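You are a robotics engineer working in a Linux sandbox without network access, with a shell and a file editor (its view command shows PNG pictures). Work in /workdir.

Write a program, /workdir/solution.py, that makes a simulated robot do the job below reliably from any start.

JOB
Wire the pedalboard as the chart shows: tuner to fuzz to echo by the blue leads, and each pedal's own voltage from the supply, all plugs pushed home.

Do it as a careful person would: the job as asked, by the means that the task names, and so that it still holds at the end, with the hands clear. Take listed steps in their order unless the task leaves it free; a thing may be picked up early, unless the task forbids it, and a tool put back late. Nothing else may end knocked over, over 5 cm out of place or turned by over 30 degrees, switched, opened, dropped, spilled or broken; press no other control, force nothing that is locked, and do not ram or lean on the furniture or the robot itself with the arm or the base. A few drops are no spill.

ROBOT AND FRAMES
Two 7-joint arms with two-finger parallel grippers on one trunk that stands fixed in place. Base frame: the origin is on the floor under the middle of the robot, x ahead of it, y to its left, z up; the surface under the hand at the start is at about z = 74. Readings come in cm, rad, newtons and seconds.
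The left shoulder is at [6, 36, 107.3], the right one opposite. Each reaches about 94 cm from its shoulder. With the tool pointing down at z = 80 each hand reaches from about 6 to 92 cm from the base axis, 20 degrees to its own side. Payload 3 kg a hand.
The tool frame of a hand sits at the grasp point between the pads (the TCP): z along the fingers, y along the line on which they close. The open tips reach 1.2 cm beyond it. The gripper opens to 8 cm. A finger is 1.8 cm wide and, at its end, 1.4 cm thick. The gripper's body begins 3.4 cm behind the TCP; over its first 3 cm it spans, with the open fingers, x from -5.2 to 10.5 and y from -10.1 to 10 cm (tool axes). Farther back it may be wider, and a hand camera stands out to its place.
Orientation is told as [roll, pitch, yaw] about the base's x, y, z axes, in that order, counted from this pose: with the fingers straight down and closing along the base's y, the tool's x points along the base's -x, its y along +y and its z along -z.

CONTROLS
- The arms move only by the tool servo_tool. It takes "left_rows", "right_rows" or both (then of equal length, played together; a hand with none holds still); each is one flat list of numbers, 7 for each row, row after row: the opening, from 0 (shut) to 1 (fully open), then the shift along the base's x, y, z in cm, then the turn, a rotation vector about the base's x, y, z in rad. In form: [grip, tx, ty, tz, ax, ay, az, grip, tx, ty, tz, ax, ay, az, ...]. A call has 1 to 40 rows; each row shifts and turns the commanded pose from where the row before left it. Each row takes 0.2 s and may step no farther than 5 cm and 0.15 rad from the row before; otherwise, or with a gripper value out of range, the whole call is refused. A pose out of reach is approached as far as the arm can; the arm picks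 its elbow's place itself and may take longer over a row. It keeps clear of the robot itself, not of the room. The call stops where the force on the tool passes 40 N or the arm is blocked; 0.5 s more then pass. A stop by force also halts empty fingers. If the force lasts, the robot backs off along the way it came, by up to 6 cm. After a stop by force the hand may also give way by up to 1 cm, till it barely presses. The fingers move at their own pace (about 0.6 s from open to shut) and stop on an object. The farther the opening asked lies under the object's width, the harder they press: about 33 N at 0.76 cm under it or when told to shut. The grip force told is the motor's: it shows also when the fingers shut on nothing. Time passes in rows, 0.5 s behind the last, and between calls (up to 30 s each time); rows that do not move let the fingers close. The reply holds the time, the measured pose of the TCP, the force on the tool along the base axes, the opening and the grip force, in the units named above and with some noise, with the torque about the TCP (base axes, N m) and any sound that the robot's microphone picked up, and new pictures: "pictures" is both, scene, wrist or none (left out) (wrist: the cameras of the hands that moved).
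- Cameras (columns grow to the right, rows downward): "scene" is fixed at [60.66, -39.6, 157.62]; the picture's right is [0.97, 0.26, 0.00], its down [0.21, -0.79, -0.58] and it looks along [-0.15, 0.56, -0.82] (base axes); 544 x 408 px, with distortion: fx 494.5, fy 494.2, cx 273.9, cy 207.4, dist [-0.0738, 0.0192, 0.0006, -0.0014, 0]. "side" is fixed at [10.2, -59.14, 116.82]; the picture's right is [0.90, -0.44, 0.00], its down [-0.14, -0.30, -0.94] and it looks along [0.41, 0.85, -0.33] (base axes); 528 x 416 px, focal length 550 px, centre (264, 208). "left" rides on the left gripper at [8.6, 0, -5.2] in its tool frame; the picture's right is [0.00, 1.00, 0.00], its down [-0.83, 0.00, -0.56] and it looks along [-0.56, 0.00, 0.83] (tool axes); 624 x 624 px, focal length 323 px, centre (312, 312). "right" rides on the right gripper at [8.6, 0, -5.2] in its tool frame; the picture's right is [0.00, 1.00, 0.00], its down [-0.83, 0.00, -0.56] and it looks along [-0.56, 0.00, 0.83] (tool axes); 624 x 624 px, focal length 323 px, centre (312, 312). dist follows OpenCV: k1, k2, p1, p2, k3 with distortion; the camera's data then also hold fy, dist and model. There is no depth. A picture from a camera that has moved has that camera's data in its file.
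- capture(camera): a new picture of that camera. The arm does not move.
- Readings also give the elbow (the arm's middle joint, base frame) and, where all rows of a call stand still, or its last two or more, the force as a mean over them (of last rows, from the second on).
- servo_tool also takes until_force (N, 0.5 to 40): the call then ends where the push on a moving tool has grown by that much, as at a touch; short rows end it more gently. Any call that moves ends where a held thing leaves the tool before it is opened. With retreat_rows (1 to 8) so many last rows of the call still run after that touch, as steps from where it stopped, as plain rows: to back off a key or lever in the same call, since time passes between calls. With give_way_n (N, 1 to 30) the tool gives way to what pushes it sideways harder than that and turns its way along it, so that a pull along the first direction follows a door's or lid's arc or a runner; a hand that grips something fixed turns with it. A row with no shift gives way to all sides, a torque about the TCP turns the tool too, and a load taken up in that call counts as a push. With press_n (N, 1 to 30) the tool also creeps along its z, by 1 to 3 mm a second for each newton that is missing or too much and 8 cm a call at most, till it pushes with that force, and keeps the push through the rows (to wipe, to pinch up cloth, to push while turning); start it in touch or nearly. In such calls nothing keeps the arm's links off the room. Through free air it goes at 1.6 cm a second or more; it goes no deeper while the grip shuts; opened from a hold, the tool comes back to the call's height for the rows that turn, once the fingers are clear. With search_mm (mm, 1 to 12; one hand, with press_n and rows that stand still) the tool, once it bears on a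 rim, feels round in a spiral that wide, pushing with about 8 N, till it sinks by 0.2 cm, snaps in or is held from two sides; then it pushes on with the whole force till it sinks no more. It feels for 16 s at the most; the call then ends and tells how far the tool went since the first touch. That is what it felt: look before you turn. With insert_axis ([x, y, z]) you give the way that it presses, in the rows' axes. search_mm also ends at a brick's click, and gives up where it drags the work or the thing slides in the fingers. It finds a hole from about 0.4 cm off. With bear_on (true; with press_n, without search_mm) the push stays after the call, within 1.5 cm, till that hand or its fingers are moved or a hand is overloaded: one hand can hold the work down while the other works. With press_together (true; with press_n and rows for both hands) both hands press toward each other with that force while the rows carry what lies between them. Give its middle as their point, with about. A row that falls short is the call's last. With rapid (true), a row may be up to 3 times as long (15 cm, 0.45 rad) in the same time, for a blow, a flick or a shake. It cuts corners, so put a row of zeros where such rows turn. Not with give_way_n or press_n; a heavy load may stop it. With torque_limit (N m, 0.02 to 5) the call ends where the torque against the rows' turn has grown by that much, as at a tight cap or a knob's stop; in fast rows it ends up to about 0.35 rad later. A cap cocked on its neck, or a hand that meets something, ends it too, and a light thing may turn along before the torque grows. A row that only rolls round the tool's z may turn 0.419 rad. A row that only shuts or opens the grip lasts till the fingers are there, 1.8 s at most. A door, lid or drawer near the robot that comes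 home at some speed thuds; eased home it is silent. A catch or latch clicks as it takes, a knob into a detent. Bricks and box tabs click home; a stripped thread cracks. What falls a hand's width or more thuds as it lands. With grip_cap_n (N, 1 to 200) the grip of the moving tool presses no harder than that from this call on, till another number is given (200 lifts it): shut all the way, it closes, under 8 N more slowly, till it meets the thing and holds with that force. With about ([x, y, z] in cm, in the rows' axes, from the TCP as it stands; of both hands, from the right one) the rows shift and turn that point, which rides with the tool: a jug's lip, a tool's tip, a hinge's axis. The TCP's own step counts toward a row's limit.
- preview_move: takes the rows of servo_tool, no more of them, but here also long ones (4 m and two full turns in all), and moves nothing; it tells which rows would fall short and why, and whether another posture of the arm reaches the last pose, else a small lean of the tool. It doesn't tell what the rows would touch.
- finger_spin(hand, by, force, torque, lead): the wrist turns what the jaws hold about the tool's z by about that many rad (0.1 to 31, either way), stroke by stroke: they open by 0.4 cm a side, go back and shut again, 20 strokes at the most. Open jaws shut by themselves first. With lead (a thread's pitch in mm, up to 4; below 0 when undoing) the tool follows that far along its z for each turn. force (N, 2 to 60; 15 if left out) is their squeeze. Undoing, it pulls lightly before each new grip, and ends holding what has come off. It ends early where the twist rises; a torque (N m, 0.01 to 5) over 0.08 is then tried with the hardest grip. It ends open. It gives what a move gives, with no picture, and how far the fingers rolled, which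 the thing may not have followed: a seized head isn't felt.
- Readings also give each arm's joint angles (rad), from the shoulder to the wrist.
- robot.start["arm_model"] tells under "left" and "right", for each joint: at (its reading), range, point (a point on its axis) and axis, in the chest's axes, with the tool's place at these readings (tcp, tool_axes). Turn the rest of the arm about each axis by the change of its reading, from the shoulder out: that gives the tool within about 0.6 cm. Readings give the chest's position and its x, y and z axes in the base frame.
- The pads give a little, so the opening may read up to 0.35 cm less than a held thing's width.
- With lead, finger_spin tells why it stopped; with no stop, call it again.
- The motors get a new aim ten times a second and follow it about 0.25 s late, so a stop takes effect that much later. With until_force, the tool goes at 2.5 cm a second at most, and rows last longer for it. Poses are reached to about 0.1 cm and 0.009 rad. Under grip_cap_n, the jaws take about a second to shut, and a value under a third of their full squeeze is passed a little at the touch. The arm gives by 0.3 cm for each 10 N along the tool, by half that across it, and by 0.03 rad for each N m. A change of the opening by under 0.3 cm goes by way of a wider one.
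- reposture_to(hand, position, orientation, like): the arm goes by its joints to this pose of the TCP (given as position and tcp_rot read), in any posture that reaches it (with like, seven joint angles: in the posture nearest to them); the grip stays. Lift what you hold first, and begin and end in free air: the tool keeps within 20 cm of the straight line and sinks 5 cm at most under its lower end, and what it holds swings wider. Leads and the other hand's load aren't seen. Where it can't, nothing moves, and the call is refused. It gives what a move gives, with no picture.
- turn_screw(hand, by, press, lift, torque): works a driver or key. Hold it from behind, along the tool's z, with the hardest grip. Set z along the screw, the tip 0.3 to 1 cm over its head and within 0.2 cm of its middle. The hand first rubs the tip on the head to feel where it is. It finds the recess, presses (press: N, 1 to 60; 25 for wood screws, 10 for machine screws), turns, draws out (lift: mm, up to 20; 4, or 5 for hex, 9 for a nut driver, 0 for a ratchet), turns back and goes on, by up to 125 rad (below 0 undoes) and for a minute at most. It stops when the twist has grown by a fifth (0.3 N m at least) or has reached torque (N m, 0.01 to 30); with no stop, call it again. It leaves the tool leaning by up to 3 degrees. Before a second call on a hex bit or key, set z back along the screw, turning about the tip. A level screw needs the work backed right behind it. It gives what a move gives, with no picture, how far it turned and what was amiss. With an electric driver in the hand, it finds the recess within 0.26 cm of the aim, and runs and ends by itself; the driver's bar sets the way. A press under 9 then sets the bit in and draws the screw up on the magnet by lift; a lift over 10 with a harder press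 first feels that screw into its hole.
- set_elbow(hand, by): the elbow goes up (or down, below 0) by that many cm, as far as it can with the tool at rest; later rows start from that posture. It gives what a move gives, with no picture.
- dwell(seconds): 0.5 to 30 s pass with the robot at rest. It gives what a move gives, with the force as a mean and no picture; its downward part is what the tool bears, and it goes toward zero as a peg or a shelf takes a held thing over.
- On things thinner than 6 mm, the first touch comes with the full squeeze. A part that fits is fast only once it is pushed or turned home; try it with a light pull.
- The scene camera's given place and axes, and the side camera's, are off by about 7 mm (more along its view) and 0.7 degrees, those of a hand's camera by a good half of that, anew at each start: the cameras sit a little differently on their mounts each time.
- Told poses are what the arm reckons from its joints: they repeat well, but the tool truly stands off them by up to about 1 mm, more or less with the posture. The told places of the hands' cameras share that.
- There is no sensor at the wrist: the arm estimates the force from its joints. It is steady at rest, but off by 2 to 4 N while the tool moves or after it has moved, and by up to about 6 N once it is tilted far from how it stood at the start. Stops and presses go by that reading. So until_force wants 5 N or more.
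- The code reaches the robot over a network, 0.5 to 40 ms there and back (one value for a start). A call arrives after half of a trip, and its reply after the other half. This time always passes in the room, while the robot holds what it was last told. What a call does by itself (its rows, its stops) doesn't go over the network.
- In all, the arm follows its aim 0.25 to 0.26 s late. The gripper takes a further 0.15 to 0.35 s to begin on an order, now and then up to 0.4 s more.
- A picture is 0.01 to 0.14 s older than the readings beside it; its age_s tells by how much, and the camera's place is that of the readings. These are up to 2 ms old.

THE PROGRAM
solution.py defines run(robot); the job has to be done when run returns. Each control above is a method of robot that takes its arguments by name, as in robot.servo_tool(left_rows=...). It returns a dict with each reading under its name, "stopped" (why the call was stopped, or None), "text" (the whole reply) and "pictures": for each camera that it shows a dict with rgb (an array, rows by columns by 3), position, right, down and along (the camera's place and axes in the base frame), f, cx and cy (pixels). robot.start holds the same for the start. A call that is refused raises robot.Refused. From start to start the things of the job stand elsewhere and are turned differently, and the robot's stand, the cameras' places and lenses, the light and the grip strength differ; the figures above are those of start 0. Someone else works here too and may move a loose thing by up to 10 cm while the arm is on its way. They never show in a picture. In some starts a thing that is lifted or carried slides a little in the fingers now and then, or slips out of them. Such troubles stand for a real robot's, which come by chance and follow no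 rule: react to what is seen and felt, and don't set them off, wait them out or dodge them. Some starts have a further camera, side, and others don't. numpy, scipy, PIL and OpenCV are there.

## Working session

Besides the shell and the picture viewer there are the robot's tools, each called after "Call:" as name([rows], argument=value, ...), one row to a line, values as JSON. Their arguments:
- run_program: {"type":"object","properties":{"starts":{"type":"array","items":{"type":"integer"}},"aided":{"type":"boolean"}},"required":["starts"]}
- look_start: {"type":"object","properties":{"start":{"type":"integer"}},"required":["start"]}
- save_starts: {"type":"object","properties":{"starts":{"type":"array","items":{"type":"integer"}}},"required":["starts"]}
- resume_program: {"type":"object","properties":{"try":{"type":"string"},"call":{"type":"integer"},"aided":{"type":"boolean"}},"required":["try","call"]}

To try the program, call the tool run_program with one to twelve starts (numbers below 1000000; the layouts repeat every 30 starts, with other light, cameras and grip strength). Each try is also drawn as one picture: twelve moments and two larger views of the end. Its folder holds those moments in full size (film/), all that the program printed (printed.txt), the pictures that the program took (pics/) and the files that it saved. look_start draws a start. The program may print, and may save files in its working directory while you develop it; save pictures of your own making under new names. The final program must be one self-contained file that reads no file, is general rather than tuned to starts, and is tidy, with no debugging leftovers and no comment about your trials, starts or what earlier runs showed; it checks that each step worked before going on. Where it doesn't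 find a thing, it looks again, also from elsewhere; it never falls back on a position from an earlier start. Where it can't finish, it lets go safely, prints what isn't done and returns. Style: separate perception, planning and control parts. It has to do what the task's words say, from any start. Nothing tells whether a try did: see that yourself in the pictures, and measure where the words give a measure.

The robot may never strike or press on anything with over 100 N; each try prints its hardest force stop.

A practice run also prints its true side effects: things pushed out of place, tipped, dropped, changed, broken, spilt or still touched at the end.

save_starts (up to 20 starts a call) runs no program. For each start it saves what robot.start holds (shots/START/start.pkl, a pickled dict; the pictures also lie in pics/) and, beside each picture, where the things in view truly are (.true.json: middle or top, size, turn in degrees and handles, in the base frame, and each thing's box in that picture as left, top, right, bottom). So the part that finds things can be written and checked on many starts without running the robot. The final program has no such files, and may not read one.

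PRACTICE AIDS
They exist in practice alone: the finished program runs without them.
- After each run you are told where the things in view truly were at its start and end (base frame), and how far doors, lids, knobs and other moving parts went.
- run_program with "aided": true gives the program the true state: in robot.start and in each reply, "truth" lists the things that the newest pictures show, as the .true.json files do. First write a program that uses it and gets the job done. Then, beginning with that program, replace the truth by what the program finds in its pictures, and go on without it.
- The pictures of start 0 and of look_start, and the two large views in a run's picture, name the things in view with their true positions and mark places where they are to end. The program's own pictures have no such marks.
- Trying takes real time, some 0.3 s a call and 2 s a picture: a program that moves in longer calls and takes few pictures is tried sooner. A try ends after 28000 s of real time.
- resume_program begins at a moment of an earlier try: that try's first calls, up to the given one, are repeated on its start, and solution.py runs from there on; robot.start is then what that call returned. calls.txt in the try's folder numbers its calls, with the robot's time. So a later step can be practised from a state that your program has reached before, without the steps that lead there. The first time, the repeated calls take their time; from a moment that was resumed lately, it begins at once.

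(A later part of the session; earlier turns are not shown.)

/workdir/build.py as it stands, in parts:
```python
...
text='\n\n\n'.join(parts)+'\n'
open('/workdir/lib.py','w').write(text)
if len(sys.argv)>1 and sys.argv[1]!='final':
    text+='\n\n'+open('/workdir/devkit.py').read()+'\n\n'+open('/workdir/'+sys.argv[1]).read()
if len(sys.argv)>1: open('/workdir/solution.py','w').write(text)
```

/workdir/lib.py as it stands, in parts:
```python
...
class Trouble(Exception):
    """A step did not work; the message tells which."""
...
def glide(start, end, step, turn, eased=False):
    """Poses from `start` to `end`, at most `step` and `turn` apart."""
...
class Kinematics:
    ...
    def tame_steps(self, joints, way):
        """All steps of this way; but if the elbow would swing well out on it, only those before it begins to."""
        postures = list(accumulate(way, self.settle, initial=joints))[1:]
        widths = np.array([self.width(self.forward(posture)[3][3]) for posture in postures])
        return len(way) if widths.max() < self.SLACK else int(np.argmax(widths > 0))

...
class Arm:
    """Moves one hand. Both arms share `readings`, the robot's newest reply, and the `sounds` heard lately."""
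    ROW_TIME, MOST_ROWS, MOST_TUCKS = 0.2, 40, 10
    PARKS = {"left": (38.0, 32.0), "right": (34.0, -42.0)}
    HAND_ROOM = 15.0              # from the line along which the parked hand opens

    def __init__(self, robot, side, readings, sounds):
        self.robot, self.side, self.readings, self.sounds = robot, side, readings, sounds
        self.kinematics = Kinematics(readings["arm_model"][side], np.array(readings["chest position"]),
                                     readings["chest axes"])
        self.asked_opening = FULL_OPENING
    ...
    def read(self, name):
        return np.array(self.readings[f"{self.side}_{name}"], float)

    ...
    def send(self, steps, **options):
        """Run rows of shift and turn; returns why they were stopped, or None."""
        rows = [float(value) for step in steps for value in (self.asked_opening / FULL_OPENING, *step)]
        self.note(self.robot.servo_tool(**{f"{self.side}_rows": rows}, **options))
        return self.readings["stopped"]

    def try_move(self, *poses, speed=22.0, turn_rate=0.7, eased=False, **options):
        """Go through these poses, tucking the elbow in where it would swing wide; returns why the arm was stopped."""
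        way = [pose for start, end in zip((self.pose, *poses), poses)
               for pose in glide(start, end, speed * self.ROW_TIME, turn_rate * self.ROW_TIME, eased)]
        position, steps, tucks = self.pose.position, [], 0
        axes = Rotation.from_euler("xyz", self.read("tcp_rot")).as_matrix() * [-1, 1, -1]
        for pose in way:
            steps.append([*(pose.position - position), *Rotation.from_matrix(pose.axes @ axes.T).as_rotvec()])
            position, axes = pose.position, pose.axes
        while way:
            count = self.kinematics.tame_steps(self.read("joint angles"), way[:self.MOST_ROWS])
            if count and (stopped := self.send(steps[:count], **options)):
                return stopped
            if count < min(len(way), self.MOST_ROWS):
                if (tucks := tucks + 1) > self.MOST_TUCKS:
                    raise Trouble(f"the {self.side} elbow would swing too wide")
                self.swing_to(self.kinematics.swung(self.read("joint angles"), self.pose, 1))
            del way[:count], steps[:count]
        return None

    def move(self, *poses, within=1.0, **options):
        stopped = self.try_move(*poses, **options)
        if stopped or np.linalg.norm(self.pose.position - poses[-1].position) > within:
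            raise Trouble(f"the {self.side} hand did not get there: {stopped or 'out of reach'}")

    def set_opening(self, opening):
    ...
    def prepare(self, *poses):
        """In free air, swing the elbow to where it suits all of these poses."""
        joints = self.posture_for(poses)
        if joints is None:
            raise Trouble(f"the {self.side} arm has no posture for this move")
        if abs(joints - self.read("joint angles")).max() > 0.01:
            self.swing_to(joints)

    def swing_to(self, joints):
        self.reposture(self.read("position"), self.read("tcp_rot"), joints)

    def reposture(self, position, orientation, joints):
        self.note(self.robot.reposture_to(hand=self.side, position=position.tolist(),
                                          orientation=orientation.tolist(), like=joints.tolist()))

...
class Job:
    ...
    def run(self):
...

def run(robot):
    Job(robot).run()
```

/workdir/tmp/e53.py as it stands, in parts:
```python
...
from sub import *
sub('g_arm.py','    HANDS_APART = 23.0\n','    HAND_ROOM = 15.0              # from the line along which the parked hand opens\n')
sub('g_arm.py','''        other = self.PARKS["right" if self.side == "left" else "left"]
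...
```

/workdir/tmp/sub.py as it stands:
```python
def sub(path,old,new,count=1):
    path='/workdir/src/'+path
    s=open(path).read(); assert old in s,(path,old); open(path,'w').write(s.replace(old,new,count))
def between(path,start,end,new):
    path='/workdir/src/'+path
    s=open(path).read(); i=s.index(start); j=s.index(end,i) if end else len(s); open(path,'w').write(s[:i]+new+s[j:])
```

```bash
cd /workdir && python - <<'E'
import sys; sys.path.insert(0,'tmp')
from sub import *
between('g_arm.py','    def try_move(','    def move(','''    def try_move(self, *poses, speed=22.0, turn_rate=0.7, eased=False, **options):
        """Go through these poses; returns why the arm was stopped, or None.

        Where the elbow is about to swing wide, the arm halts and changes its posture.
        """
        way = [pose for start, end in zip((self.pose, *poses), poses)
               for pose in glide(start, end, speed * self.ROW_TIME, turn_rate * self.ROW_TIME, eased)]
        position, steps, halts = self.pose.position, [], 0
        axes = Rotation.from_euler("xyz", self.read("tcp_rot")).as_matrix() * [-1, 1, -1]
        for pose in way:
            steps.append([*(pose.position - position), *Rotation.from_matrix(pose.axes @ axes.T).as_rotvec()])
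            position, axes = pose.position, pose.axes
        while way:
            stretch = way[:self.MOST_ROWS]
            count = self.kinematics.tame_steps(self.read("joint angles"), stretch)
            if count and (stopped := self.send(steps[:count], **options)):
                return stopped
            if count < len(stretch):
                if (halts := halts + 1) > self.MOST_HALTS:
                    raise Trouble(f"the {self.side} elbow would swing too wide")
                self.prepare(*stretch[count:])
            del way[:count], steps[:count]
        return None

''')
sub('g_arm.py','MOST_TUCKS = 0.2, 40, 10','MOST_HALTS = 0.2, 40, 4')
sub('g_arm.py','''            self.swing_to(joints)

    def swing_to(self, joints):
        self.reposture(self.read("position"), self.read("tcp_rot"), joints)

''','''            self.reposture(self.read("position"), self.read("tcp_rot"), joints)

''')
E
cp solution.py tmp/test_guard.py; python build.py && python - <<'E'
t=open('/workdir/tmp/test_guard.py').read()
open('/workdir/solution.py','w').write(open('/workdir/lib.py').read()+'\n\n'+t[t.rindex('def run(robot):'):])
E
```

```text
(no output)
```

Call:
resume_program(try="039_start211", call=39)

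```text
start 211: the program ran to its end; ended at 86 s after 3 calls; force stops 0; side effects: pb patch1 is still touched; picture: runs/043_start211/film.png
truly, at the start (base frame, cm): blue patch lead middle [49.8, 21.6, 74.3]; patch plug middle [48.3, 33.1, 74.7], turned -3.0 degrees; patch plug middle [52.5, 32.8, 74.7], turned -3.0 degrees; blue patch lead middle [66.4, 14.4, 74.4]; patch plug middle [66.4, 2.9, 74.7], turned 170.0 degrees; patch plug middle [62.3, 3.5, 74.7], turned 168.0 degrees; black power lead middle [64.3, 16.2, 74.4]; power plug middle [61.1, 26.3, 74.5], turned 6.0 degrees; power plug middle [65.8, 26.4, 74.6], turned 6.0 degrees; black power lead middle [57.0, 1.3, 74.3]; power plug middle [64.1, -6.4, 74.5], turned -148.0 degrees; power plug middle [60.6, -8.6, 74.5], turned -148.0 degrees; door lever middle [33.9, 55.1, 102.1], turned to -0.0 degrees (shut 0.0, open 40.0); fuse middle [57.5, -18.4, 76.0], turned -90.0 degrees; door middle [5.0, 55.1, 99.9], turned to 0.0 degrees (shut 0.0, open 100.0); small valve middle [63.4, -18.4, 78.2], turned -30.0 degrees
truly, at the end (base frame, cm): blue patch lead middle [49.8, 21.6, 74.3]; patch plug middle [48.3, 33.1, 74.7], turned -3.0 degrees; patch plug middle [52.5, 32.8, 74.7], turned -3.0 degrees; blue patch lead middle [57.1, 25.6, 99.4]; patch plug middle [58.8, 25.5, 86.6], turned -174.0 degrees; patch plug middle [51.8, 25.1, 90.0], turned -173.0 degrees; black power lead middle [58.7, 25.6, 98.8]; power plug middle [57.9, 24.6, 87.9], turned 65.0 degrees; power plug middle [59.7, 28.0, 89.2], turned 65.0 degrees; black power lead middle [50.9, -6.9, 74.3]; power plug middle [60.3, -0.9, 74.5], turned -73.0 degrees; power plug middle [60.9, -6.9, 74.6], turned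 -67.0 degrees; pedalboard middle [76.9, 16.8, 77.9], turned -91.0 degrees; door lever middle [33.9, 55.1, 102.1], turned to -0.0 degrees (shut 0.0, open 40.0)
truly, parts that move: door lever turns from 0 (shut) to 40 (open) degrees: -0 at the start, -0 to -0 on the way, -0 at the end; door turns from 0 (shut) to 100 (open) degrees: 0 at the start, 0 to 0 on the way, 0 at the end
Pose(position=array([64.97, 20.46, 75.43]), yaw=np.float64(0.108), tilt=np.float64(0.142)) [0.853, 0.81, -0.539, 1.981, 0.81, 0.424, -0.15]
follows False
82.3 [58.49, 24.58, 100.39] [1.56, -0.042, -1.335, 2.306, -0.136, 0.712, 0.424] [14.01, 35.5, 139.01] None 
84.5 [58.52, 24.58, 100.41] [0.944, -0.014, -0.721, 2.306, -0.086, 0.709, 0.387] [13.8, 34.5, 139.0] None 
85.6 [56.92, 25.51, 107.02] [0.911, -0.19, -0.674, 2.276, -0.216, 0.887, 0.468] [10.29, 38.91, 139.5] None
```

```bash
cd /workdir && cp tmp/final_039.py solution.py && cp -r src tmp/src_043 && cat runs/039_start214/printed.txt | cut -c1-150 | uniq -c | head -90; cat fin.py; cat src/f_grasp.py
```

```text
      1 Taking a black cord to a better place with the left hand.
      1 Taking a black plug to fuzz 9 V with the left hand.
      1 Taking a black plug to supply 9 V with the left hand.
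      1 Taking a blue plug to a better place with the left hand.
      1 Taking a black cord to a better place with the left hand.
      1 Trouble: the lead is caught or has slipped out
      1 Taking a blue plug to tuner out with the left hand.
      1 Taking a blue plug to fuzz in with the left hand.
      1 Taking a blue plug to fuzz out with the left hand.
      1 Taking a blue plug to echo in with the left hand.
      1 Taking a black plug to echo 18 V with the left hand.
      1 Trouble: the plug is not where it was seen
      1 Taking a black plug to echo 18 V with the left hand.
      1 Trouble: the fingers shut to 0.35 cm, not to 1.05 cm
      1 Taking a black plug to echo 18 V with the left hand.
      1 Trouble: the fingers shut to 0.32 cm, not to 1.05 cm
      1 Unplugging echo in to make way for another lead.
      1 Laying the lead in fuzz out again with the left hand.
      1 Taking a blue plug to a better place with the left hand.
      1 Taking a blue plug to fuzz out with the left hand.
      1 Taking a blue plug to echo in with the left hand.
      1 Taking a black plug to echo 18 V with the left hand.
      1 Trouble: the plug is not where it was seen
      1 Unplugging echo in to make way for another lead.
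      1 Laying the lead in fuzz out again with the left hand.
      1 Taking a blue plug to a better place with the left hand.
      1 Taking a blue plug to fuzz out with the left hand.
      1 Taking a blue plug to echo in with the left hand.
      1 Unplugging echo in to make way for another lead.
      1 Laying the lead in fuzz out again with the left hand.
      1 Taking a black plug to echo 18 V with the left hand.
      1 Trouble: the fingers shut to 0.32 cm, not to 1.05 cm
      3 Taking a blue plug to a better place with the left hand.
      1 Taking a black plug to echo 18 V with the left hand.
      1 Trouble: there is no room for the fingers
      1 Dragging a black lead into the open with the left hand.
      1 Taking a blue plug to fuzz out with the left hand.
      1 Taking a blue plug to echo in with the left hand.
     16 Trouble: no loose lead is to be seen
      1 Not done: supply 18 V to echo 18 V
import json,glob,os,sys
from lib import *
from PIL import Image
def pics(run):
    T={int(l.split()[0]):float(l.split()[1]) for l in open('/workdir/runs/%s/calls.txt'%run)}
    out=[]
    for f in sorted(glob.glob('/workdir/runs/%s/pics/*_left.json'%run))+sorted(glob.glob('/workdir/runs/%s/pics/*_right.json'%run)):
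        n=int(os.path.basename(f).split('_')[0]); d=json.load(open(f))
        if n in T: out.append((n,T[n],d,f[:-4]+'png'))
    return sorted(out,key=lambda x:x[0])
def view(p,opening=8.0,mount=(0,)*6): return View(dict(p[2],rgb=np.array(Image.open(p[3]).convert('RGB'))),np.array(mount,float),opening)
def tcp(d):
    r,dn,al=(np.array(d[k]) for k in ('right','down','along'))
    x=-0.83*dn-0.56*al; z=-0.56*dn+0.83*al
    return Pose(np.array(d['position'])-8.6*x+5.2*z,np.arctan2(-r[0],r[1]),np.arcsin(z@heading(np.arctan2(-r[0],r[1]))))
def board(P):
    k=[i for i,p in enumerate(P) if i>5 and tcp(p[2]).position[2]>100][0]; t=tcp(P[k][2])
    return Board((t.position+12*heading(t.yaw))*[1,1,0]+SOCKET_HEIGHT*UP,t.yaw)
def sheet(ims,cols,path,scale=1.0):
    ims=[cv2.resize(i,None,fx=scale,fy=scale,interpolation=cv2.INTER_AREA) for i in ims]
    ims+=[ims[0]*0]*(-len(ims)%cols)
    Image.fromarray(np.vstack([np.hstack(ims[i:i+cols]) for i in range(0,len(ims),cols)])).save(path)
if __name__=='__main__':
    ims=[]
    for a in sys.argv[1:]:
        run,*lim=a.split(':'); lo,hi=map(float,lim) if lim else (0,1e9)
        P=pics(run); b=board(P); last=-9
        for p in P:
            t=tcp(p[2])
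            if t.position[2]>100 and abs(b.local(t.position)[0])<4 and p[1]-last>9 and max(lo,12)<p[1]<hi:
                last=p[1]; v=view(p)
                S,O=np.meshgrid(np.arange(36,-38,-0.125),np.arange(-4,32,0.125))
                im=np.uint8(255*(v.sample(v.rgb,b.point(S,O,74.6))/255)**0.8)
                for s in range(-30,31,10):
                    for d in (0,10,20): cv2.circle(im,(int((36-s)*8),int((d+4)*8)),2,(255,255,255),-1)
                cv2.putText(im,run[9:]+' t%.0f #%d'%(p[1],p[0]),(5,20),0,0.7,(255,255,0),2); ims.append(im)
    sheet(ims,5,'/workdir/tmp/a.png',0.66)
# ======================================================================================
# Planning: room for the hand, and grasps
# ======================================================================================

FAIR_GRASP = 3.2               # the highest cost of a grasp that is worth trying
LEEWAY = 1.5                   # so much more is taken where there is no other way
TALL_TOP = TABLE + 11.0
WALL_ROOM = 6.5                # the hand may reach so far past the table's left edge
LOOP_LENGTH = 17.5             # the cord of a finished wire reaches so far out
CORD_MARGIN = 0.8              # the fingers keep so far from where a plugged cord should run
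SLANTS = np.radians([0, -10, 10, -20, 20, -30, 30, -40, 40, -50, 50])
CORD_SLANTS = np.radians([0, -20, 20])


def box_points(xs, ys, z):
    return np.array(list(product(xs, ys, [z])))


HAND_UNDERSIDE = np.concatenate([
    box_points([-2.1, 0.0, 2.1], np.linspace(-10.1, 10.1, 15), -3.45),
    box_points([-5.2, -3.7], [-1.6, 1.6], -4.5),
    box_points([4.0, 6.5, 8.5, 10.5], [-2.6, 0.0, 2.6], -3.3)])


def finger_points(inner, outer, count=7):
    """Places on the ends of both fingers, in the tool's axes, between these distances from the TCP."""
    across = np.linspace(inner, outer, count)
    return box_points(np.linspace(-0.5, 0.5, count) * FINGER_WIDTH, np.r_[-across, across], FINGER_REACH)


def outside_loop(wire, side, out):
    """How far these places lie outside the loop that a wire's cord makes; below zero inside it."""
    left, right = wire
    half = np.interp(out, [6.0, 15.0, LOOP_LENGTH], [(left.side - right.side) / 2, 3.0, 1.0])
    beside = abs(side - (left.side + right.side) / 2) - half
    return np.where(out > LOOP_LENGTH, np.hypot(np.maximum(beside, 0), out - LOOP_LENGTH),
                    np.maximum(beside, out - LOOP_LENGTH))


def cord_cost(room):
    """The cost of coming so near a plugged cord. A finger on it levers its plug out; one under it drags the board."""
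    return np.where(room < CORD_MARGIN, np.inf, np.interp(room, [CORD_MARGIN, 2.0], [1.2, 0.0]))


def pinch_cost(lead, gates):
    """The cost of shutting the fingers where another lead runs lengthwise between them, through both gates."""
    return np.interp(lead.gap(gates).min(-1).max(-1), [0.0, 0.3], [3.0, 0.0])


def plug_cost(gap):
    """The cost of coming so near another loose plug."""
    return np.interp(gap, [-0.3, 0.1, 0.4], [4.0, 0.7, 0.0])


@dataclass(frozen=True, eq=False)
class Scene:
    """What is known of the table at one moment."""
    board: Board
    room: Room
    ground: Ground
    plugs: list
    filled: frozenset
    lead: Lead = None     # the loose lead in work
    others: tuple = ()    # the loose leads that are to be left alone

    @property
    def wires(self):
        """The finished wires."""
        return frozenset(wire for wire in CHART if self.filled.issuperset(wire))

    def plugs_of(self, kind):
        return [plug for plug in self.plugs if plug.kind is kind]

    def loose_leads(self):
        kinds = Counter(wire[0].kind for wire in CHART if not self.filled & set(wire))
        return [lead for kind, count in kinds.items()
                for lead in find_loose_leads(self.ground, self.plugs_of(kind), count)]

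    def sure_plugs(self):
        return ([plug for plug in self.plugs if plug.quality > LIKELY_PLUG + 0.05]
                + [plug for lead in (self.lead, *self.others) if lead for plug in lead.plugs])

    def unclaimed(self, kind, leads):
        """A mask of the table, without the places where a wire or one of these leads has a cord of this kind."""
        places = self.ground.places
        side, out = self.board.local(places)
        margin = np.interp(out, [5.0, 12.0], [5.0, 2.0])       # a raised cord is seen off its place
        return np.all([self.room.to_edge(places) > -0.5, self.room.to_tall(places) > 1.0]
                      + [outside_loop(wire, side, out) > margin for wire in self.wires if wire[0].kind is kind]
                      + [lead.gap(places) > 1.0 for lead in leads if lead.kind is kind], 0)

    def clearance(self, pose, opening):
        """How far the hand stays from the board, the plugs in it, the wall and other things."""
        fingers = finger_points(opening / 2, opening / 2 + FINGER_THICKNESS, 3)
        points = pose.position + np.r_[HAND_UNDERSIDE, fingers] @ pose.axes.T
        side, out = self.board.local(points)
        boxes = [(0.0, 21.3, 0.2, PEDAL_TOP), (0.0, 21.0, -2.2, KNOB_TOP), (0.0, BOARD_HALF_WIDTH, 0.7, PEDAL_BOTTOM)]
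        boxes += [(socket.side, socket.kind.radius, socket.kind.seated - socket.kind.boot,
                   SOCKET_HEIGHT + socket.kind.radius - 0.3) for socket in self.filled]
        gaps = [np.maximum.reduce([abs(side - middle) - half, out - front, -BOARD_DEPTH - out, points[:, 2] - top])
                for middle, half, front, top in boxes]
        gaps += [np.maximum(self.room.to_tall(points) - 0.3, points[:, 2] - TALL_TOP),
                 self.room.left + WALL_ROOM - points[:, 1]]
        return np.min(gaps)

    def cord_room(self, points):
        """How far all of these places stay from where the plugged cords should run."""
        side, out = self.board.local(points)
        begun = self.filled.difference(*self.wires)
        legs = [np.hypot(side - socket.side, np.maximum(out - 11.0, 0)) for socket in begun]
        return np.min([abs(outside_loop(wire, side, out)) for wire in self.wires] + legs, initial=np.inf)

    def can_drag(self, grasp, end):
        """Whether the hand can go to this pose low over the table."""
        way = (replace(grasp, pose=grasp.pose.toward(end, share)) for share in (1.0, 0.75, 0.5, 0.25))
        return all(self.room.to_edge(step.pose.position) > 1.0 and self.clearance(step.pose, step.opening) > 0.3
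                   and self.cord_room(step.footprint(3)[0]) > CORD_MARGIN for step in way)

    def clutter(self, points):
        """How surely something lies on the table at these places."""
        return self.ground.grid.at(self.ground.solid, points)

    def raised_cords(self, points, own):
        """The cost of the cords that are seen to slope over these places, from plugged plugs to the table."""
        side, out = self.board.local(points)
        near = np.any([abs(side - socket.side) < 1.5 + 0.3 * out for socket in self.filled], 0) & (out < 15.0)
        if not near.any():
            return 0.0
        rise = np.interp(out, [5.0, 15.0], [3.3, 0.0]) * [[0.75], [1.1]]
        seen = self.ground.view.cast(points * [1, 1, 0] + (Ground.LEVEL + rise)[..., None] * UP, Ground.LEVEL)
        cords = self.clutter(seen) * (own.gap(seen) > 0.2 if own else 1)
        return (near * cords.max(0) * np.interp(out, [9.0, 14.0], [16.0, 4.0])).mean()


@dataclass(frozen=True, eq=False)
class Grasp:
    pose: Pose
    opening: float
    width: float          # of what the fingers shut on
    cost: float
    retreat: float = 0.0  # how far the hand draws back before it lifts

    def widened(self, left, right):
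        return replace(self, pose=self.pose.shifted((left - right) / 2 * self.pose.axes[:, 1]),
                       opening=self.opening + left + right, cost=self.cost + 1.2 * (0.65 - min(left, right)))

    def footprint(self, count=7):
        """Places under the open fingers, and places between them."""
        inner = self.opening / 2
        return [self.pose.position + finger_points(*span, count) @ self.pose.axes.T
                for span in ((inner, inner + FINGER_THICKNESS), (0.0, inner))]

    def gates(self):
        """Two rows of places across the gap between the fingers, near their front and their rear edge."""
        places = box_points([-0.7, 0.7], np.linspace(-0.5, 0.5, 9) * self.opening, FINGER_REACH)
        return self.pose.position + places.reshape(2, 9, 3) @ self.pose.axes.T


def stances(scene, place, direction, radius, slants=SLANTS):
    """How the hand fits over a round thing that runs along `direction`, with the fingers just touching it.

    Fingers at a slant turn the thing as they shut.
    """
    lowest = TABLE + np.interp(radius, [0.3, 0.5], [0.08, 0.2])
    for slant in slants:
        opening = FINGER_WIDTH * np.tan(abs(slant)) + 2 * radius / np.cos(slant)
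        for tilt in (0.0, 0.14, 0.26):
            height = lowest + FINGER_REACH * np.cos(tilt) + FINGER_WIDTH / 2 * np.sin(tilt)
            pose = Pose(place, wrap(direction + slant), tilt).at_height(height)
            pose = pose.shifted(-(height - TABLE - radius) * np.tan(tilt) * heading(pose.yaw))
            clearance = scene.clearance(pose, opening + 1.3)
            if clearance >= 0.35 and abs(pose.yaw) < 2.9:
                yield Grasp(pose, opening, 2 * radius, 1.3 * slant ** 2 + 2.5 * tilt + 0.6 * max(1.2 - clearance, 0))
                break


def best_first(grasps):
    return sorted((grasp for grasp in grasps if grasp.cost < np.inf), key=lambda grasp: grasp.cost)


def grasps_at(scene, place, direction, radius, own=None, slants=SLANTS):
    """Ways to take a round thing, each weighed by what else is seen under and between the fingers."""
    neighbours = [plug for plug in scene.sure_plugs() if plug.gap(place) < 6.0 and not (own and own.overlaps(plug))]

    def weighed(grasp):
        under, between = grasp.footprint()
        pinch = sum(pinch_cost(other, grasp.gates()) for other in scene.others if other.gap(place) < 4.0)
        between = between[abs((between - place) @ heading(direction + np.pi / 2)) > radius + 0.25]
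        both = np.r_[under, between]
        return replace(grasp, cost=grasp.cost + pinch + np.interp(radius, [0.3, 0.5, 0.7], [12.0, 7.0, 3.2])
                       * scene.clutter(under).mean() + 4.5 * scene.clutter(between).mean()
                       + cord_cost(scene.cord_room(both)) + scene.raised_cords(both, own)
                       + plug_cost(min([plug.gap(both).min() for plug in neighbours], default=1.0)))

    spares = (0.65, 0.65), (0.3, 0.3), (0.1, 0.65), (0.65, 0.1)
    return [grasp for stance in stances(scene, place, direction, radius, slants)
            for grasp in best_first(weighed(stance.widened(*spare)) for spare in spares)[:1]]


def with_retreat(scene, plug, grasp):
    """The grasp with the retreat that draws the plug's tip out from under the board or another lead."""
    ahead, kind = heading(grasp.pose.yaw), plug.kind
    options = [replace(grasp, cost=np.inf)]
    for retreat in np.arange(0.0, 4.1, 1.0):
        moved = replace(grasp, pose=grasp.pose.shifted(-retreat * ahead), opening=grasp.width)
        if scene.cord_room(moved.footprint(3)[0]) < CORD_MARGIN or scene.clearance(moved.pose, grasp.width) < 0.3:
            break
        front = moved.pose.position + np.linspace(0.0, kind.tip - kind.hold, 8)[:, None] * ahead
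        side, out = scene.board.local(front[-1])
        if scene.cord_room(front) > 1.2 and (out > 1.2 or abs(side) > BOARD_HALF_WIDTH + 0.5):
            touches = any(other.gap(front[4:]).min() < 0.5 for other in scene.others)
            options.append(replace(grasp, retreat=retreat, cost=grasp.cost + 0.25 * retreat + 0.8 * touches))
            if not touches:
                break
    return min(options, key=lambda option: option.cost)


def plug_grasps(scene, plug):
    """Ways to take a plug by its body with its tip ahead, the best first."""
    kind = plug.kind
    return best_first(with_retreat(scene, plug, replace(grasp, cost=grasp.cost + 0.5 * abs(shift) + max(shift, 0)))
                      for shift in ((0.0, -0.6, 0.35) if kind is PATCH else (0.0, -0.3))
                      for grasp in grasps_at(scene, plug.point(kind.hold + shift), plug.yaw, kind.radius, plug))


def cord_places(scene, lead, within):
    """Where a lead's cord is seen on the table, no farther than this from its middle: (place, direction, distance)."""
    for k in range(3, len(lead.cord) - 3, 2):
        place, step = on_table(lead.cord[k]), lead.cord[k + 1] - lead.cord[k - 1]
        off_middle = CORD_STEP * abs(k - len(lead.cord) / 2)
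        if (off_middle < within and scene.room.to_edge(place) > 0.5
                and scene.ground.grid.at(scene.ground.cord(lead.kind), place) > 0.6):
            yield place, np.arctan2(step[1], step[0]), off_middle


def bend_places(scene, lead):
    """Where a lead can be lifted by the bend of its cord: (place, direction, cost)."""
    return [(place, direction + turn, 0.1 * off_middle) for turn in (0.0, np.pi) if lead.whole
            for place, direction, off_middle in cord_places(scene, lead, 4.0)]


def bend_grasps(scene, lead):
    """Ways to take a lead by the bend of its cord, the best first."""
    return best_first(replace(grasp, cost=grasp.cost + cost) for place, direction, cost in bend_places(scene, lead)
                      for grasp in grasps_at(scene, place, direction, lead.kind.cord_radius, slants=CORD_SLANTS))


def socket_grasp(plug, tilt):
    """The way to take a plug that sticks in a socket."""
    kind = plug.kind
    pose = Pose(plug.point(kind.hold) + (FINGER_REACH - kind.radius) * UP, plug.yaw, tilt)
    return Grasp(pose, 2 * kind.radius + 0.9, 2 * kind.radius, 3.0 * tilt)
```

```bash
cd /workdir && python fin.py 039_start214:0:12
```

```text
Traceback (most recent call last):
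  File "/workdir/fin.py", line 37, in <module>
    sheet(ims,5,'/workdir/tmp/a.png',0.66)
    ~~~~~^^^^^^^^^^^^^^^^^^^^^^^^^^^^^^^^^
  File "/workdir/fin.py", line 21, in sheet
    ims+=[ims[0]*0]*(-len(ims)%cols)
          ~~~^^^
IndexError: list index out of range
```

```bash
cd /workdir && python fin.py 039_start214 && python -c "
from PIL import Image; print(Image.open('tmp/a.png').size)"; cat src/c_table.py
```

```text
(1955, 1520)
# ======================================================================================
# Perception: the table and the leads on it
# ======================================================================================

@dataclass(frozen=True, eq=False)
class Grid:
    """Cells over the table: rows along x, columns along y."""
    corner: np.ndarray
    shape: tuple
    per_cm: float

    @classmethod
    def around(cls, points, margin, per_cm):
        low, high = points.min(0)[:2] - margin, points.max(0)[:2] + margin
        return cls(low, tuple(np.int32((high - low) * per_cm)), per_cm)

    def places(self, z):
        flat = np.moveaxis(np.indices(self.shape), 0, -1) / self.per_cm + self.corner
        return np.dstack([flat, np.full(self.shape, z)])

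    def at(self, layer, points, outside=0):
        """The layer's values at these places."""
        row, column = (np.int32((points[..., k] - self.corner[k]) * self.per_cm + 0.5) for k in (0, 1))
        inside = (row >= 0) & (row < self.shape[0]) & (column >= 0) & (column < self.shape[1])
        return np.where(inside, layer[row * inside, column * inside], outside)

    def disc(self, radius):
        size = 2 * int(round(radius * self.per_cm)) + 1
        return cv2.getStructuringElement(cv2.MORPH_ELLIPSE, (size, size))

    def distance_to(self, mask):
        return cv2.distanceTransform(np.uint8(~mask), cv2.DIST_L2, 5) / self.per_cm


def tint(rgb):
    """Blue and green over red, as logarithms: alike in light and in shade."""
    logs = np.log(np.float32(rgb) + 4)
    return logs[..., [2, 1]] - logs[..., :1]


class Ground:
    """What one view shows at the level of the table, as layers from 0 to 1 on a grid."""
    LEVEL = TABLE + 0.6

    def __init__(self, view, board, grid):
        self.view, self.grid, self.places = view, grid, grid.places(self.LEVEL)
        side, out = board.local(self.places)
        self.seen = view.shows(self.places) & ((out > 0.8) | (abs(side) > BOARD_HALF_WIDTH + 0.8))
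        rgb = view.sample(view.rgb, self.places)
        middle = self.seen & (abs(side) < 30) & (out > 3) & (out < 17)
        wood = np.median(rgb[middle if middle.any() else self.seen], 0)
        rgb[~self.seen] = wood
        backdrop = cv2.medianBlur(rgb, 2 * int(2.2 * grid.per_cm) + 1)
        off_colour = (tint(backdrop) - tint(wood)) / [0.2, 0.08]
        self.wooden = (self.seen & (np.hypot(off_colour[..., 0], off_colour[..., 1]) < 1)
                       & (backdrop[..., 0] > 0.42 * wood[0]))

        rgb = cv2.GaussianBlur(np.float32(rgb), (0, 0), 0.7)
        level = np.float32(backdrop[..., 1]) + 4
        self.blue = np.clip((rgb[..., 2] - rgb[..., 0]) / level / 0.4, 0, 1)
        self.black = np.clip((0.8 - rgb.max(-1) / (backdrop.max(-1) + 1.0)) / 0.45, 0, 1) * (1 - self.blue)
        self.grey = np.clip((tint(rgb) - tint(backdrop))[..., 0] / 0.22, 0, 1) * (1 - self.blue)
        self.solid = np.maximum.reduce([self.blue, self.grey, np.clip(2 * self.black - 0.8, 0, 1)])

    def cord(self, kind):
        return self.blue if kind is PATCH else self.black


class Room:
    """The table's front and left edge, and the other things that stand on it."""

    def __init__(self, views, board):
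        self.grid = Grid.around(board.point([-48, 48, -48, 48], [-14, -14, 40, 40], 0), 0, 4)
        grounds = [Ground(view, board, self.grid) for view in views]
        seen, wooden = (np.any([getattr(ground, name) for ground in grounds], 0) for name in ("seen", "wooden"))
        places = self.grid.places(TABLE)
        x, y = places[:, 0, 0], places[0, :, 1]
        side, out = board.local(places)
        share = np.where(seen, wooden - 0.5, 0.0)
        self.front = x[np.cumsum((share * (abs(side) < 20) * (out > 2)).sum(1)).argmin()]
        self.left = y[np.cumsum((share * (side > 0) * (out > 2))[x > self.front].sum(0)).argmax()]
        other = ~wooden & (self.to_edge(places) > 1.0) & (abs(side) > BOARD_HALF_WIDTH + np.where(out > 3, -3, 3))
        other &= seen | (side < 0)
        other = cv2.morphologyEx(np.uint8(other), cv2.MORPH_OPEN, self.grid.disc(1.5))
        self.tall = cv2.morphologyEx(other, cv2.MORPH_CLOSE, self.grid.disc(4.0)) > 0
        self.tall_distance = self.grid.distance_to(self.tall)

    def to_edge(self, points):
        return np.minimum(points[..., 0] - self.front, self.left - points[..., 1])

    def to_tall(self, points):
        return self.grid.at(self.tall_distance, points)


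@dataclass(frozen=True, eq=False)
class Plug:
    """A plug that lies level."""
    kind: Kind
    middle: np.ndarray
    yaw: float
    quality: float = 1.0

    def point(self, along):
        return self.middle + np.asarray(along)[..., None] * heading(self.yaw)

    def gap(self, points):
        """How far these places lie outside the plug, as seen from above."""
        kind, offset = self.kind, points - self.middle
        along, across = offset @ heading(self.yaw), abs(offset @ heading(self.yaw + np.pi / 2))
        return np.minimum(np.maximum.reduce([across - kind.radius, kind.body[0] - along, along - kind.body[1]]),
                          np.maximum.reduce([across - kind.shaft_radius, kind.boot - along, along - kind.tip]))

    def overlaps(self, other):
        return self.gap(other.middle) < 0.3

    def same_as(self, other, within=1.5):
        return (self.kind is other.kind and np.linalg.norm((self.middle - other.middle)[:2]) < within
                and abs(wrap(self.yaw - other.yaw)) < 0.5)


def strip(start, end, offsets):
    return np.array(list(product(np.arange(start, end + 0.01, 0.2), offsets)))


# How a plug looks from above: a layer, its weight, and the places (along, across) to average it over.
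LOOKS = {
    PATCH: [("blue", 0.2, strip(-4.9, -3.7, [0])), ("blue", 0.3, strip(-3.35, -2.95, [-0.3, 0, 0.3])),
            ("grey", 0.3, strip(-2.4, 0.4, [-0.55, 0, 0.55])), ("grey", 0.2, strip(1.0, 3.4, [-0.15, 0.15])),
            ("blue", -0.3, strip(-2.5, -1.7, [-0.3, 0.3])), ("solid", -0.3, strip(-2.4, 0.4, [-1.05, 1.05])),
            ("solid", -0.3, strip(1.3, 3.5, [-0.7, 0.7]))],
    POWER: [("black", 0.2, strip(-3.6, -1.4, [0])), ("black", 0.45, strip(-1.1, 1.1, [-0.38, 0, 0.38])),
            ("grey", 0.25, strip(-1.1, 1.1, [-0.4, 0.4])), ("grey", 0.1, strip(1.5, 1.9, [0])),
            ("black", -0.3, strip(-1.1, 1.1, [-0.9, 0.9])), ("black", -0.3, strip(-3.5, -2.3, [-0.55, 0.55])),
            ("black", -0.45, strip(1.8, 3.2, [-0.3, 0, 0.3]))],
}
LIKELY_PLUG, CLEAR_PLUG = 0.58, 0.72
CLEAR_LEAD, MOST_FLAWS = 0.6, 12.0
CORD_STEP = 0.6


def plug_quality(ground, kind, middles, yaws):
    """How well plugs at these middles (n, 2) and yaws (n) match the picture."""
    ahead = np.stack([np.cos(yaws), np.sin(yaws)], -1)[:, None]
    left = ahead[..., ::-1] * [-1, 1]
    return sum(weight * ground.grid.at(getattr(ground, layer), middles[:, None] + places[:, :1] * ahead
                                       + places[:, 1:] * left).mean(-1)
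               for layer, weight, places in LOOKS[kind])


def refine_plug(ground, kind, middle, yaw):
    near = np.r_[middle[:2], yaw] + list(product(*[np.arange(-0.3, 0.31, 0.1)] * 2, np.arange(-0.1, 0.11, 0.025)))
    quality = plug_quality(ground, kind, near[:, :2], near[:, 2])
    x, y, yaw = near[quality > quality.max() - 0.02].mean(0)
    return Plug(kind, np.array([x, y, TABLE + kind.radius]), wrap(yaw), quality.max())


def find_plugs(ground, room, kind, least):
    """What looks like a plug of this kind on the table, the clearest first; both ways round where in doubt."""
    anchor = -3.15 if kind is PATCH else 0.0
    thick = cv2.blur(ground.cord(kind), (7, 7)) > 0.72
    seeds = ground.places[::2, ::2, :2][thick[::2, ::2]]
    seeds = seeds[(room.to_edge(seeds) > -1.0) & (room.to_tall(seeds) > 0.5)]
    yaws = np.tile(np.radians(np.arange(0, 360, 10)), len(seeds))
    anchors = np.repeat(seeds, 36, 0)
    middles = anchors - anchor * np.c_[np.cos(yaws), np.sin(yaws)]
    quality = plug_quality(ground, kind, middles, yaws)
    found = []
    while len(quality) and quality.max() > least - 0.12:
        best = quality.argmax()
        found.append(refine_plug(ground, kind, middles[best], yaws[best]))
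        quality[(found[-1].gap(np.c_[anchors, 0 * yaws]) < 0.3) | (np.hypot(*(anchors - anchors[best]).T) < 0.3)] = -1
    found.sort(key=lambda plug: -plug.quality)
    plugs = []
    for k, plug in enumerate(found[:8]):
        if plug.quality > least and room.to_edge(plug.middle) > 0 and not any(map(plug.overlaps, found[:k])):
            flipped = refine_plug(ground, kind, plug.middle, plug.yaw + np.pi)
            plugs += [plug, flipped] if kind is POWER and flipped.quality > plug.quality - 0.16 else [plug]
    return plugs


# A way that a cord may run, and by how much it is better than the best one that turns the other way round.
Way = namedtuple("Way", "flaws cord margin")


def follow_cord(ground, plug, ends):
    """Follow the cord from a plug. Returns the best Way to each of the plugs `ends`, and under None to an open end."""
    step, turns, width = CORD_STEP, np.linspace(-0.39, 0.39, 13), 250
    along_cord = cv2.GaussianBlur(ground.cord(plug.kind), (0, 0), 0.08 * ground.grid.per_cm)
    support = np.maximum.reduce([np.minimum(1.15 * along_cord, 1), 0.65 * ground.blue, 0.45 * ~ground.seen])
    ways, start = plug.point([[plug.kind.boot]])[..., :2], plug.yaw + np.pi
    angles, bends, flaws = np.array([start]), np.zeros(1), np.zeros(1)
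    found = {end: [(np.inf, None)] * 2 for end in (*ends, None)}
    for length in np.arange(step, CORD_LENGTH + 5, step):
        parent, turn = np.repeat(np.arange(len(ways)), len(turns)), np.tile(turns, len(ways))
        angles = angles[parent] + turn
        heads = ways[parent, -1] + step * np.c_[np.cos(angles), np.sin(angles)]
        flaws = (flaws[parent] + step * (1 - ground.grid.at(support, heads, 0.45))
                 + 2.0 * (turn - bends[parent]) ** 2 + 0.7 * turn ** 2)
        order = flaws.argsort()
        cells = np.int64(np.c_[heads[order] / 0.2, angles[order] / 0.15]) @ [1 << 32, 1 << 16, 1]
        keep = order[np.sort(np.unique(cells, return_index=True)[1])[:width]]
        ways = np.concatenate([ways[parent[keep]], heads[keep, None]], 1)
        angles, bends, flaws = angles[keep], turn[keep], flaws[keep]
        totals = {end: (flaws + 2 * np.hypot(*(ways[:, -1] - end.point(end.kind.boot)[:2]).T)
                        + 4 * (1 - np.cos(angles - end.yaw)) + max(abs(length - CORD_LENGTH) - 2, 0)) for end in ends}
        if abs(length + step - CORD_LENGTH) < step / 2:
            totals[None] = flaws
        for (end, total), leftward in product(totals.items(), (False, True)):
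            total = np.where((angles > start) == leftward, total, np.inf)
            if total.min() < found[end][leftward][0]:
                found[end][leftward] = total.min(), ways[total.argmin()]
    ranked = {end: sorted(pair, key=lambda way: way[0]) for end, pair in found.items()}
    return {end: Way(*best, other[0] - best[0]) for end, (best, other) in ranked.items()}


@dataclass(frozen=True, eq=False)
class Lead:
    """A lead as seen: its loose plugs, and its cord from the first of them on."""
    plugs: tuple
    cord: np.ndarray
    flaws: float = 0.0
    margin: float = np.inf

    @property
    def kind(self):
        return self.plugs[0].kind

    @property
    def whole(self):
        """Whether all of its cord has been followed."""
        return len(self.plugs) == 2 or self.flaws < 0.4 * MOST_FLAWS

    @property
    def sure(self):
        """Whether this is beyond doubt a lead."""
        return self.plugs[0].quality > CLEAR_PLUG or len(self.plugs) == 2 and self.flaws < MOST_FLAWS / 2

    @property
    def clearness(self):
        return min(plug.quality for plug in self.plugs) - 0.01 * self.flaws - 0.2 * (len(self.plugs) < 2)

    def repeats(self, other):
        """Whether this is another sight of that lead, or of a part of it."""
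        return (any(plug.overlaps(known) for plug, known in product(self.plugs, other.plugs))
                or len(self.plugs) < 2 and np.median(other.gap(self.cord)) < 0.3)

    @cached_property
    def turning(self):
        """How far the cord turns to the left."""
        steps = np.diff(self.cord, axis=0)
        return wrap(np.diff(np.arctan2(steps[:, 1], steps[:, 0]))).sum()

    @cached_property
    def doubt(self):
        """The chance that the cord turns the other way: it may be misread where it is hidden or crosses itself."""
        return max(np.interp(self.margin, [0.0, 0.6], [0.5, 0.0]), 0.0 if self.whole else 0.25,
                   np.interp(abs(self.turning), [0.5, 2.0, 3.5, 5.5], [0.5, 0.0, 0.0, 0.5]))

    def bend(self, plug):
        """1 if the cord bends round to the left of this plug, -1 if to the right."""
        return -1 if (self.turning > 0) == (plug is self.plugs[0]) else 1

    @cached_property
    def apex(self):
        """The middle of the cord's bend, facing the plugs."""
        place = self.cord[len(self.cord) // 2]
        x, y = self.cord[[0, -1]].mean(0) - place
        return Pose(on_table(place), np.arctan2(y, x))

    @cached_property
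    def spine(self):
        """Places close together along its middle line."""
        plugs = [plug.point(np.arange(self.kind.boot, self.kind.body[1], 0.15))[:, :2] for plug in self.plugs]
        return np.concatenate([*np.linspace(self.cord[:-1], self.cord[1:], 4, endpoint=False), *plugs, self.cord[-1:]])

    @cached_property
    def tree(self):
        return cKDTree(self.spine)

    def dragged(self, place, shift, swing):
        """The lead after its cord has been dragged from this place, and its nearer end has been swung round it.

        The farther a part, the more it stays behind.
        """
        away = CORD_STEP * (np.arange(len(self.cord)) - np.linalg.norm(self.cord - place[:2], axis=1).argmin())
        along = heading(self.apex.yaw) * (shift @ heading(self.apex.yaw))
        shifts = (np.outer(np.interp(abs(away), [18.0, 24.0], [1.0, 0.0]), along)
                  + np.outer(np.interp(abs(away), [7.0, 24.0], [1.0, 0.0]), shift - along))
        swings = swing * (away * away.sum() <= 0)
        turns = Rotation.from_rotvec(np.outer(swings, UP))
        plugs = (replace(plug, middle=place + turns[end].apply(plug.middle - place) + shifts[end],
                         yaw=plug.yaw + swings[end]) for plug, end in zip(self.plugs, (0, -1)))
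        cord = place + turns.apply(on_table(self.cord) - place) + shifts
        return replace(self, plugs=tuple(plugs), cord=cord[:, :2])

    def gap(self, points):
        """How far these places lie outside the lead, as seen from above."""
        points = on_table(points)
        return np.minimum.reduce([self.tree.query(points[..., :2])[0] - self.kind.cord_radius,
                                  *(plug.gap(points) for plug in self.plugs)])


def seated_plug(board, socket):
    """A plug that is home in this socket."""
    return Plug(socket.kind, board.point(socket.side, socket.kind.seated, board.origin[2]), board.yaw)


def find_loose_leads(ground, plugs, count):
    """Pair plugs of one kind, of which `count` leads are loose, by their cords.

    A plug without a partner stands for a lead if it or its cord is clear; the last two such belong together.
    """
    ways = {plug: follow_cord(ground, plug, plugs) for plug in plugs}
    links = sorted(((first, second) for first, second in product(plugs, plugs) if not first.overlaps(second)),
                   key=lambda link: ways[link[0]][link[1]].flaws - 10 * (link[0].quality + link[1].quality))
    leads, left = [], list(plugs)
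    for first, second in links:
        way, lenience = ways[first][second], 2.0 if min(first.quality, second.quality) > CLEAR_PLUG + 0.08 else 1.0
        if way.flaws < lenience * MOST_FLAWS and first in left and second in left:
            leads.append(Lead((first, second), way.cord, way.flaws, min(way.margin, ways[second][first].margin)))
            left = [plug for plug in left if not (first.overlaps(plug) or second.overlaps(plug))]
    halves = []
    for plug in left:
        way = ways[plug][None]
        half = Lead((plug,), way.cord, min(way.flaws, MOST_FLAWS), way.margin)
        if not any(map(half.repeats, leads + halves)) and (plug.quality > CLEAR_PLUG or way.flaws < MOST_FLAWS / 2):
            halves.append(half)
    if len(leads) == count - 1 and len(halves) == 2:
        first, second = halves
        if np.linalg.norm(first.cord[16] - second.cord[16]) < CORD_LENGTH - 30 * CORD_STEP:
            return leads + [Lead(first.plugs + second.plugs, np.r_[first.cord[:23], second.cord[22::-1]], MOST_FLAWS)]
    return leads + halves


def find_by_bend(ground, kind, where):
    """A lead whose plugs are not to be made out, by a bend of its cord in the mask `where`; or None."""
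    layer, arc = ground.cord(kind), np.linspace(-1.4, 1.4, 15)
    apexes = ground.places[where & (layer > 0.7)]
    best, lead = 0.7, None
    for yaw, radius in product(np.radians(np.arange(0, 360, 15)), np.arange(1.4, 3.1, 0.4)):
        centres, spokes = apexes + radius * heading(yaw), np.array([-heading(yaw + turn) for turn in arc])
        on, inside = (ground.grid.at(layer, centres[:, None] + out * spokes).mean(1) for out in (radius, radius - 0.7))
        if (on - inside).max(initial=0.0) > best:
            best, lead = (on - inside).max(), (apexes[(on - inside).argmax()], yaw)
    if lead is None:
        return None
    (apex, yaw), legs, plugs = lead, [], []
    for way in (yaw + np.pi / 2, yaw - np.pi / 2):
        leg = follow_cord(ground, Plug(kind, apex - kind.boot * heading(way), way), [])[None].cord
        legs.append(leg[:int(CORD_LENGTH / 2 / CORD_STEP) + 1])
        end = np.arctan2(*(legs[-1][-1] - legs[-1][-4])[::-1])
        plugs.append(Plug(kind, on_table(legs[-1][-1]) - kind.boot * heading(end), end, quality=0.0))
    cord = np.r_[legs[0][::-1], legs[1][1:]]
    return Lead(tuple(plugs), cord) if np.linalg.norm(cord[0] - cord[-1]) < CORD_LENGTH / 2.5 else None


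def distinct_leads(leads, kinds):
    """Of several sights of the leads, the first of each; `kinds` counts how many leads there are."""
    distinct = []
    for lead in leads:
        alike = [other for other in distinct if other.kind is lead.kind]
        if len(alike) < kinds[lead.kind] and not any(map(lead.repeats, alike)):
            distinct.append(lead)
    return distinct


def find_other_end(ground, plugs, seated, strangers):
    """The lead that hangs on the plug `seated`, or None if its loose plug is not among `plugs`.

    `strangers` are the plugs of the other loose lead of this kind as last seen; None if there is no such lead.
    """
    kind = seated.kind
    boot = ground.view.cast(seated.point(kind.boot), ground.LEVEL)
    anchor = replace(seated, middle=boot - kind.boot * heading(seated.yaw))
    ways = {plug: follow_cord(ground, plug, plugs + [anchor]) for plug in plugs}

    def other_lead(own):
        """How badly the plugs but this one make up the other loose lead."""
        rest = [plug for plug in plugs if not (own and own.overlaps(plug))]
        if strangers is None or strangers and all(any(map(old.same_as, rest)) for old in strangers):
            return 0.0
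        return min([MOST_FLAWS] + [ways[first][second].flaws for first, second in product(rest, rest)
                                   if not first.overlaps(second)])

    def doubt(own):
        flaws = other_lead(own)
        if own is None:
            return flaws + MOST_FLAWS + (3.0 if strangers is None else -3.0)
        nearest = min([np.linalg.norm(own.middle - plug.middle) for plug in strangers or []], default=np.inf)
        return (flaws + min(ways[own][anchor].flaws, MOST_FLAWS) + np.interp(nearest, [1.0, 4.0], [8.0, 0.0])
                + 25 * max(CLEAR_PLUG - own.quality, 0) - own.quality
                - 5.0 * (flaws < MOST_FLAWS / 2 and strangers is not None))

    plug = min([*plugs, None], key=doubt)
    return plug and Lead((plug,), ways[plug][anchor].cord)


def lies_under(ground, lead, other):
    """Whether `other`, a lead of the other colour, lies on `lead` somewhere."""
    blue, black = (lead, other) if lead.kind is PATCH else (other, lead)
    crossing = black.spine[blue.gap(black.spine) < -0.1]
    hidden = ground.grid.at(cv2.dilate(ground.black, np.ones((3, 3))), crossing) < 0.5
    return len(crossing) > 1 and (hidden.mean() > 0.15 if lead is black else hidden.mean() < 0.3)
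```

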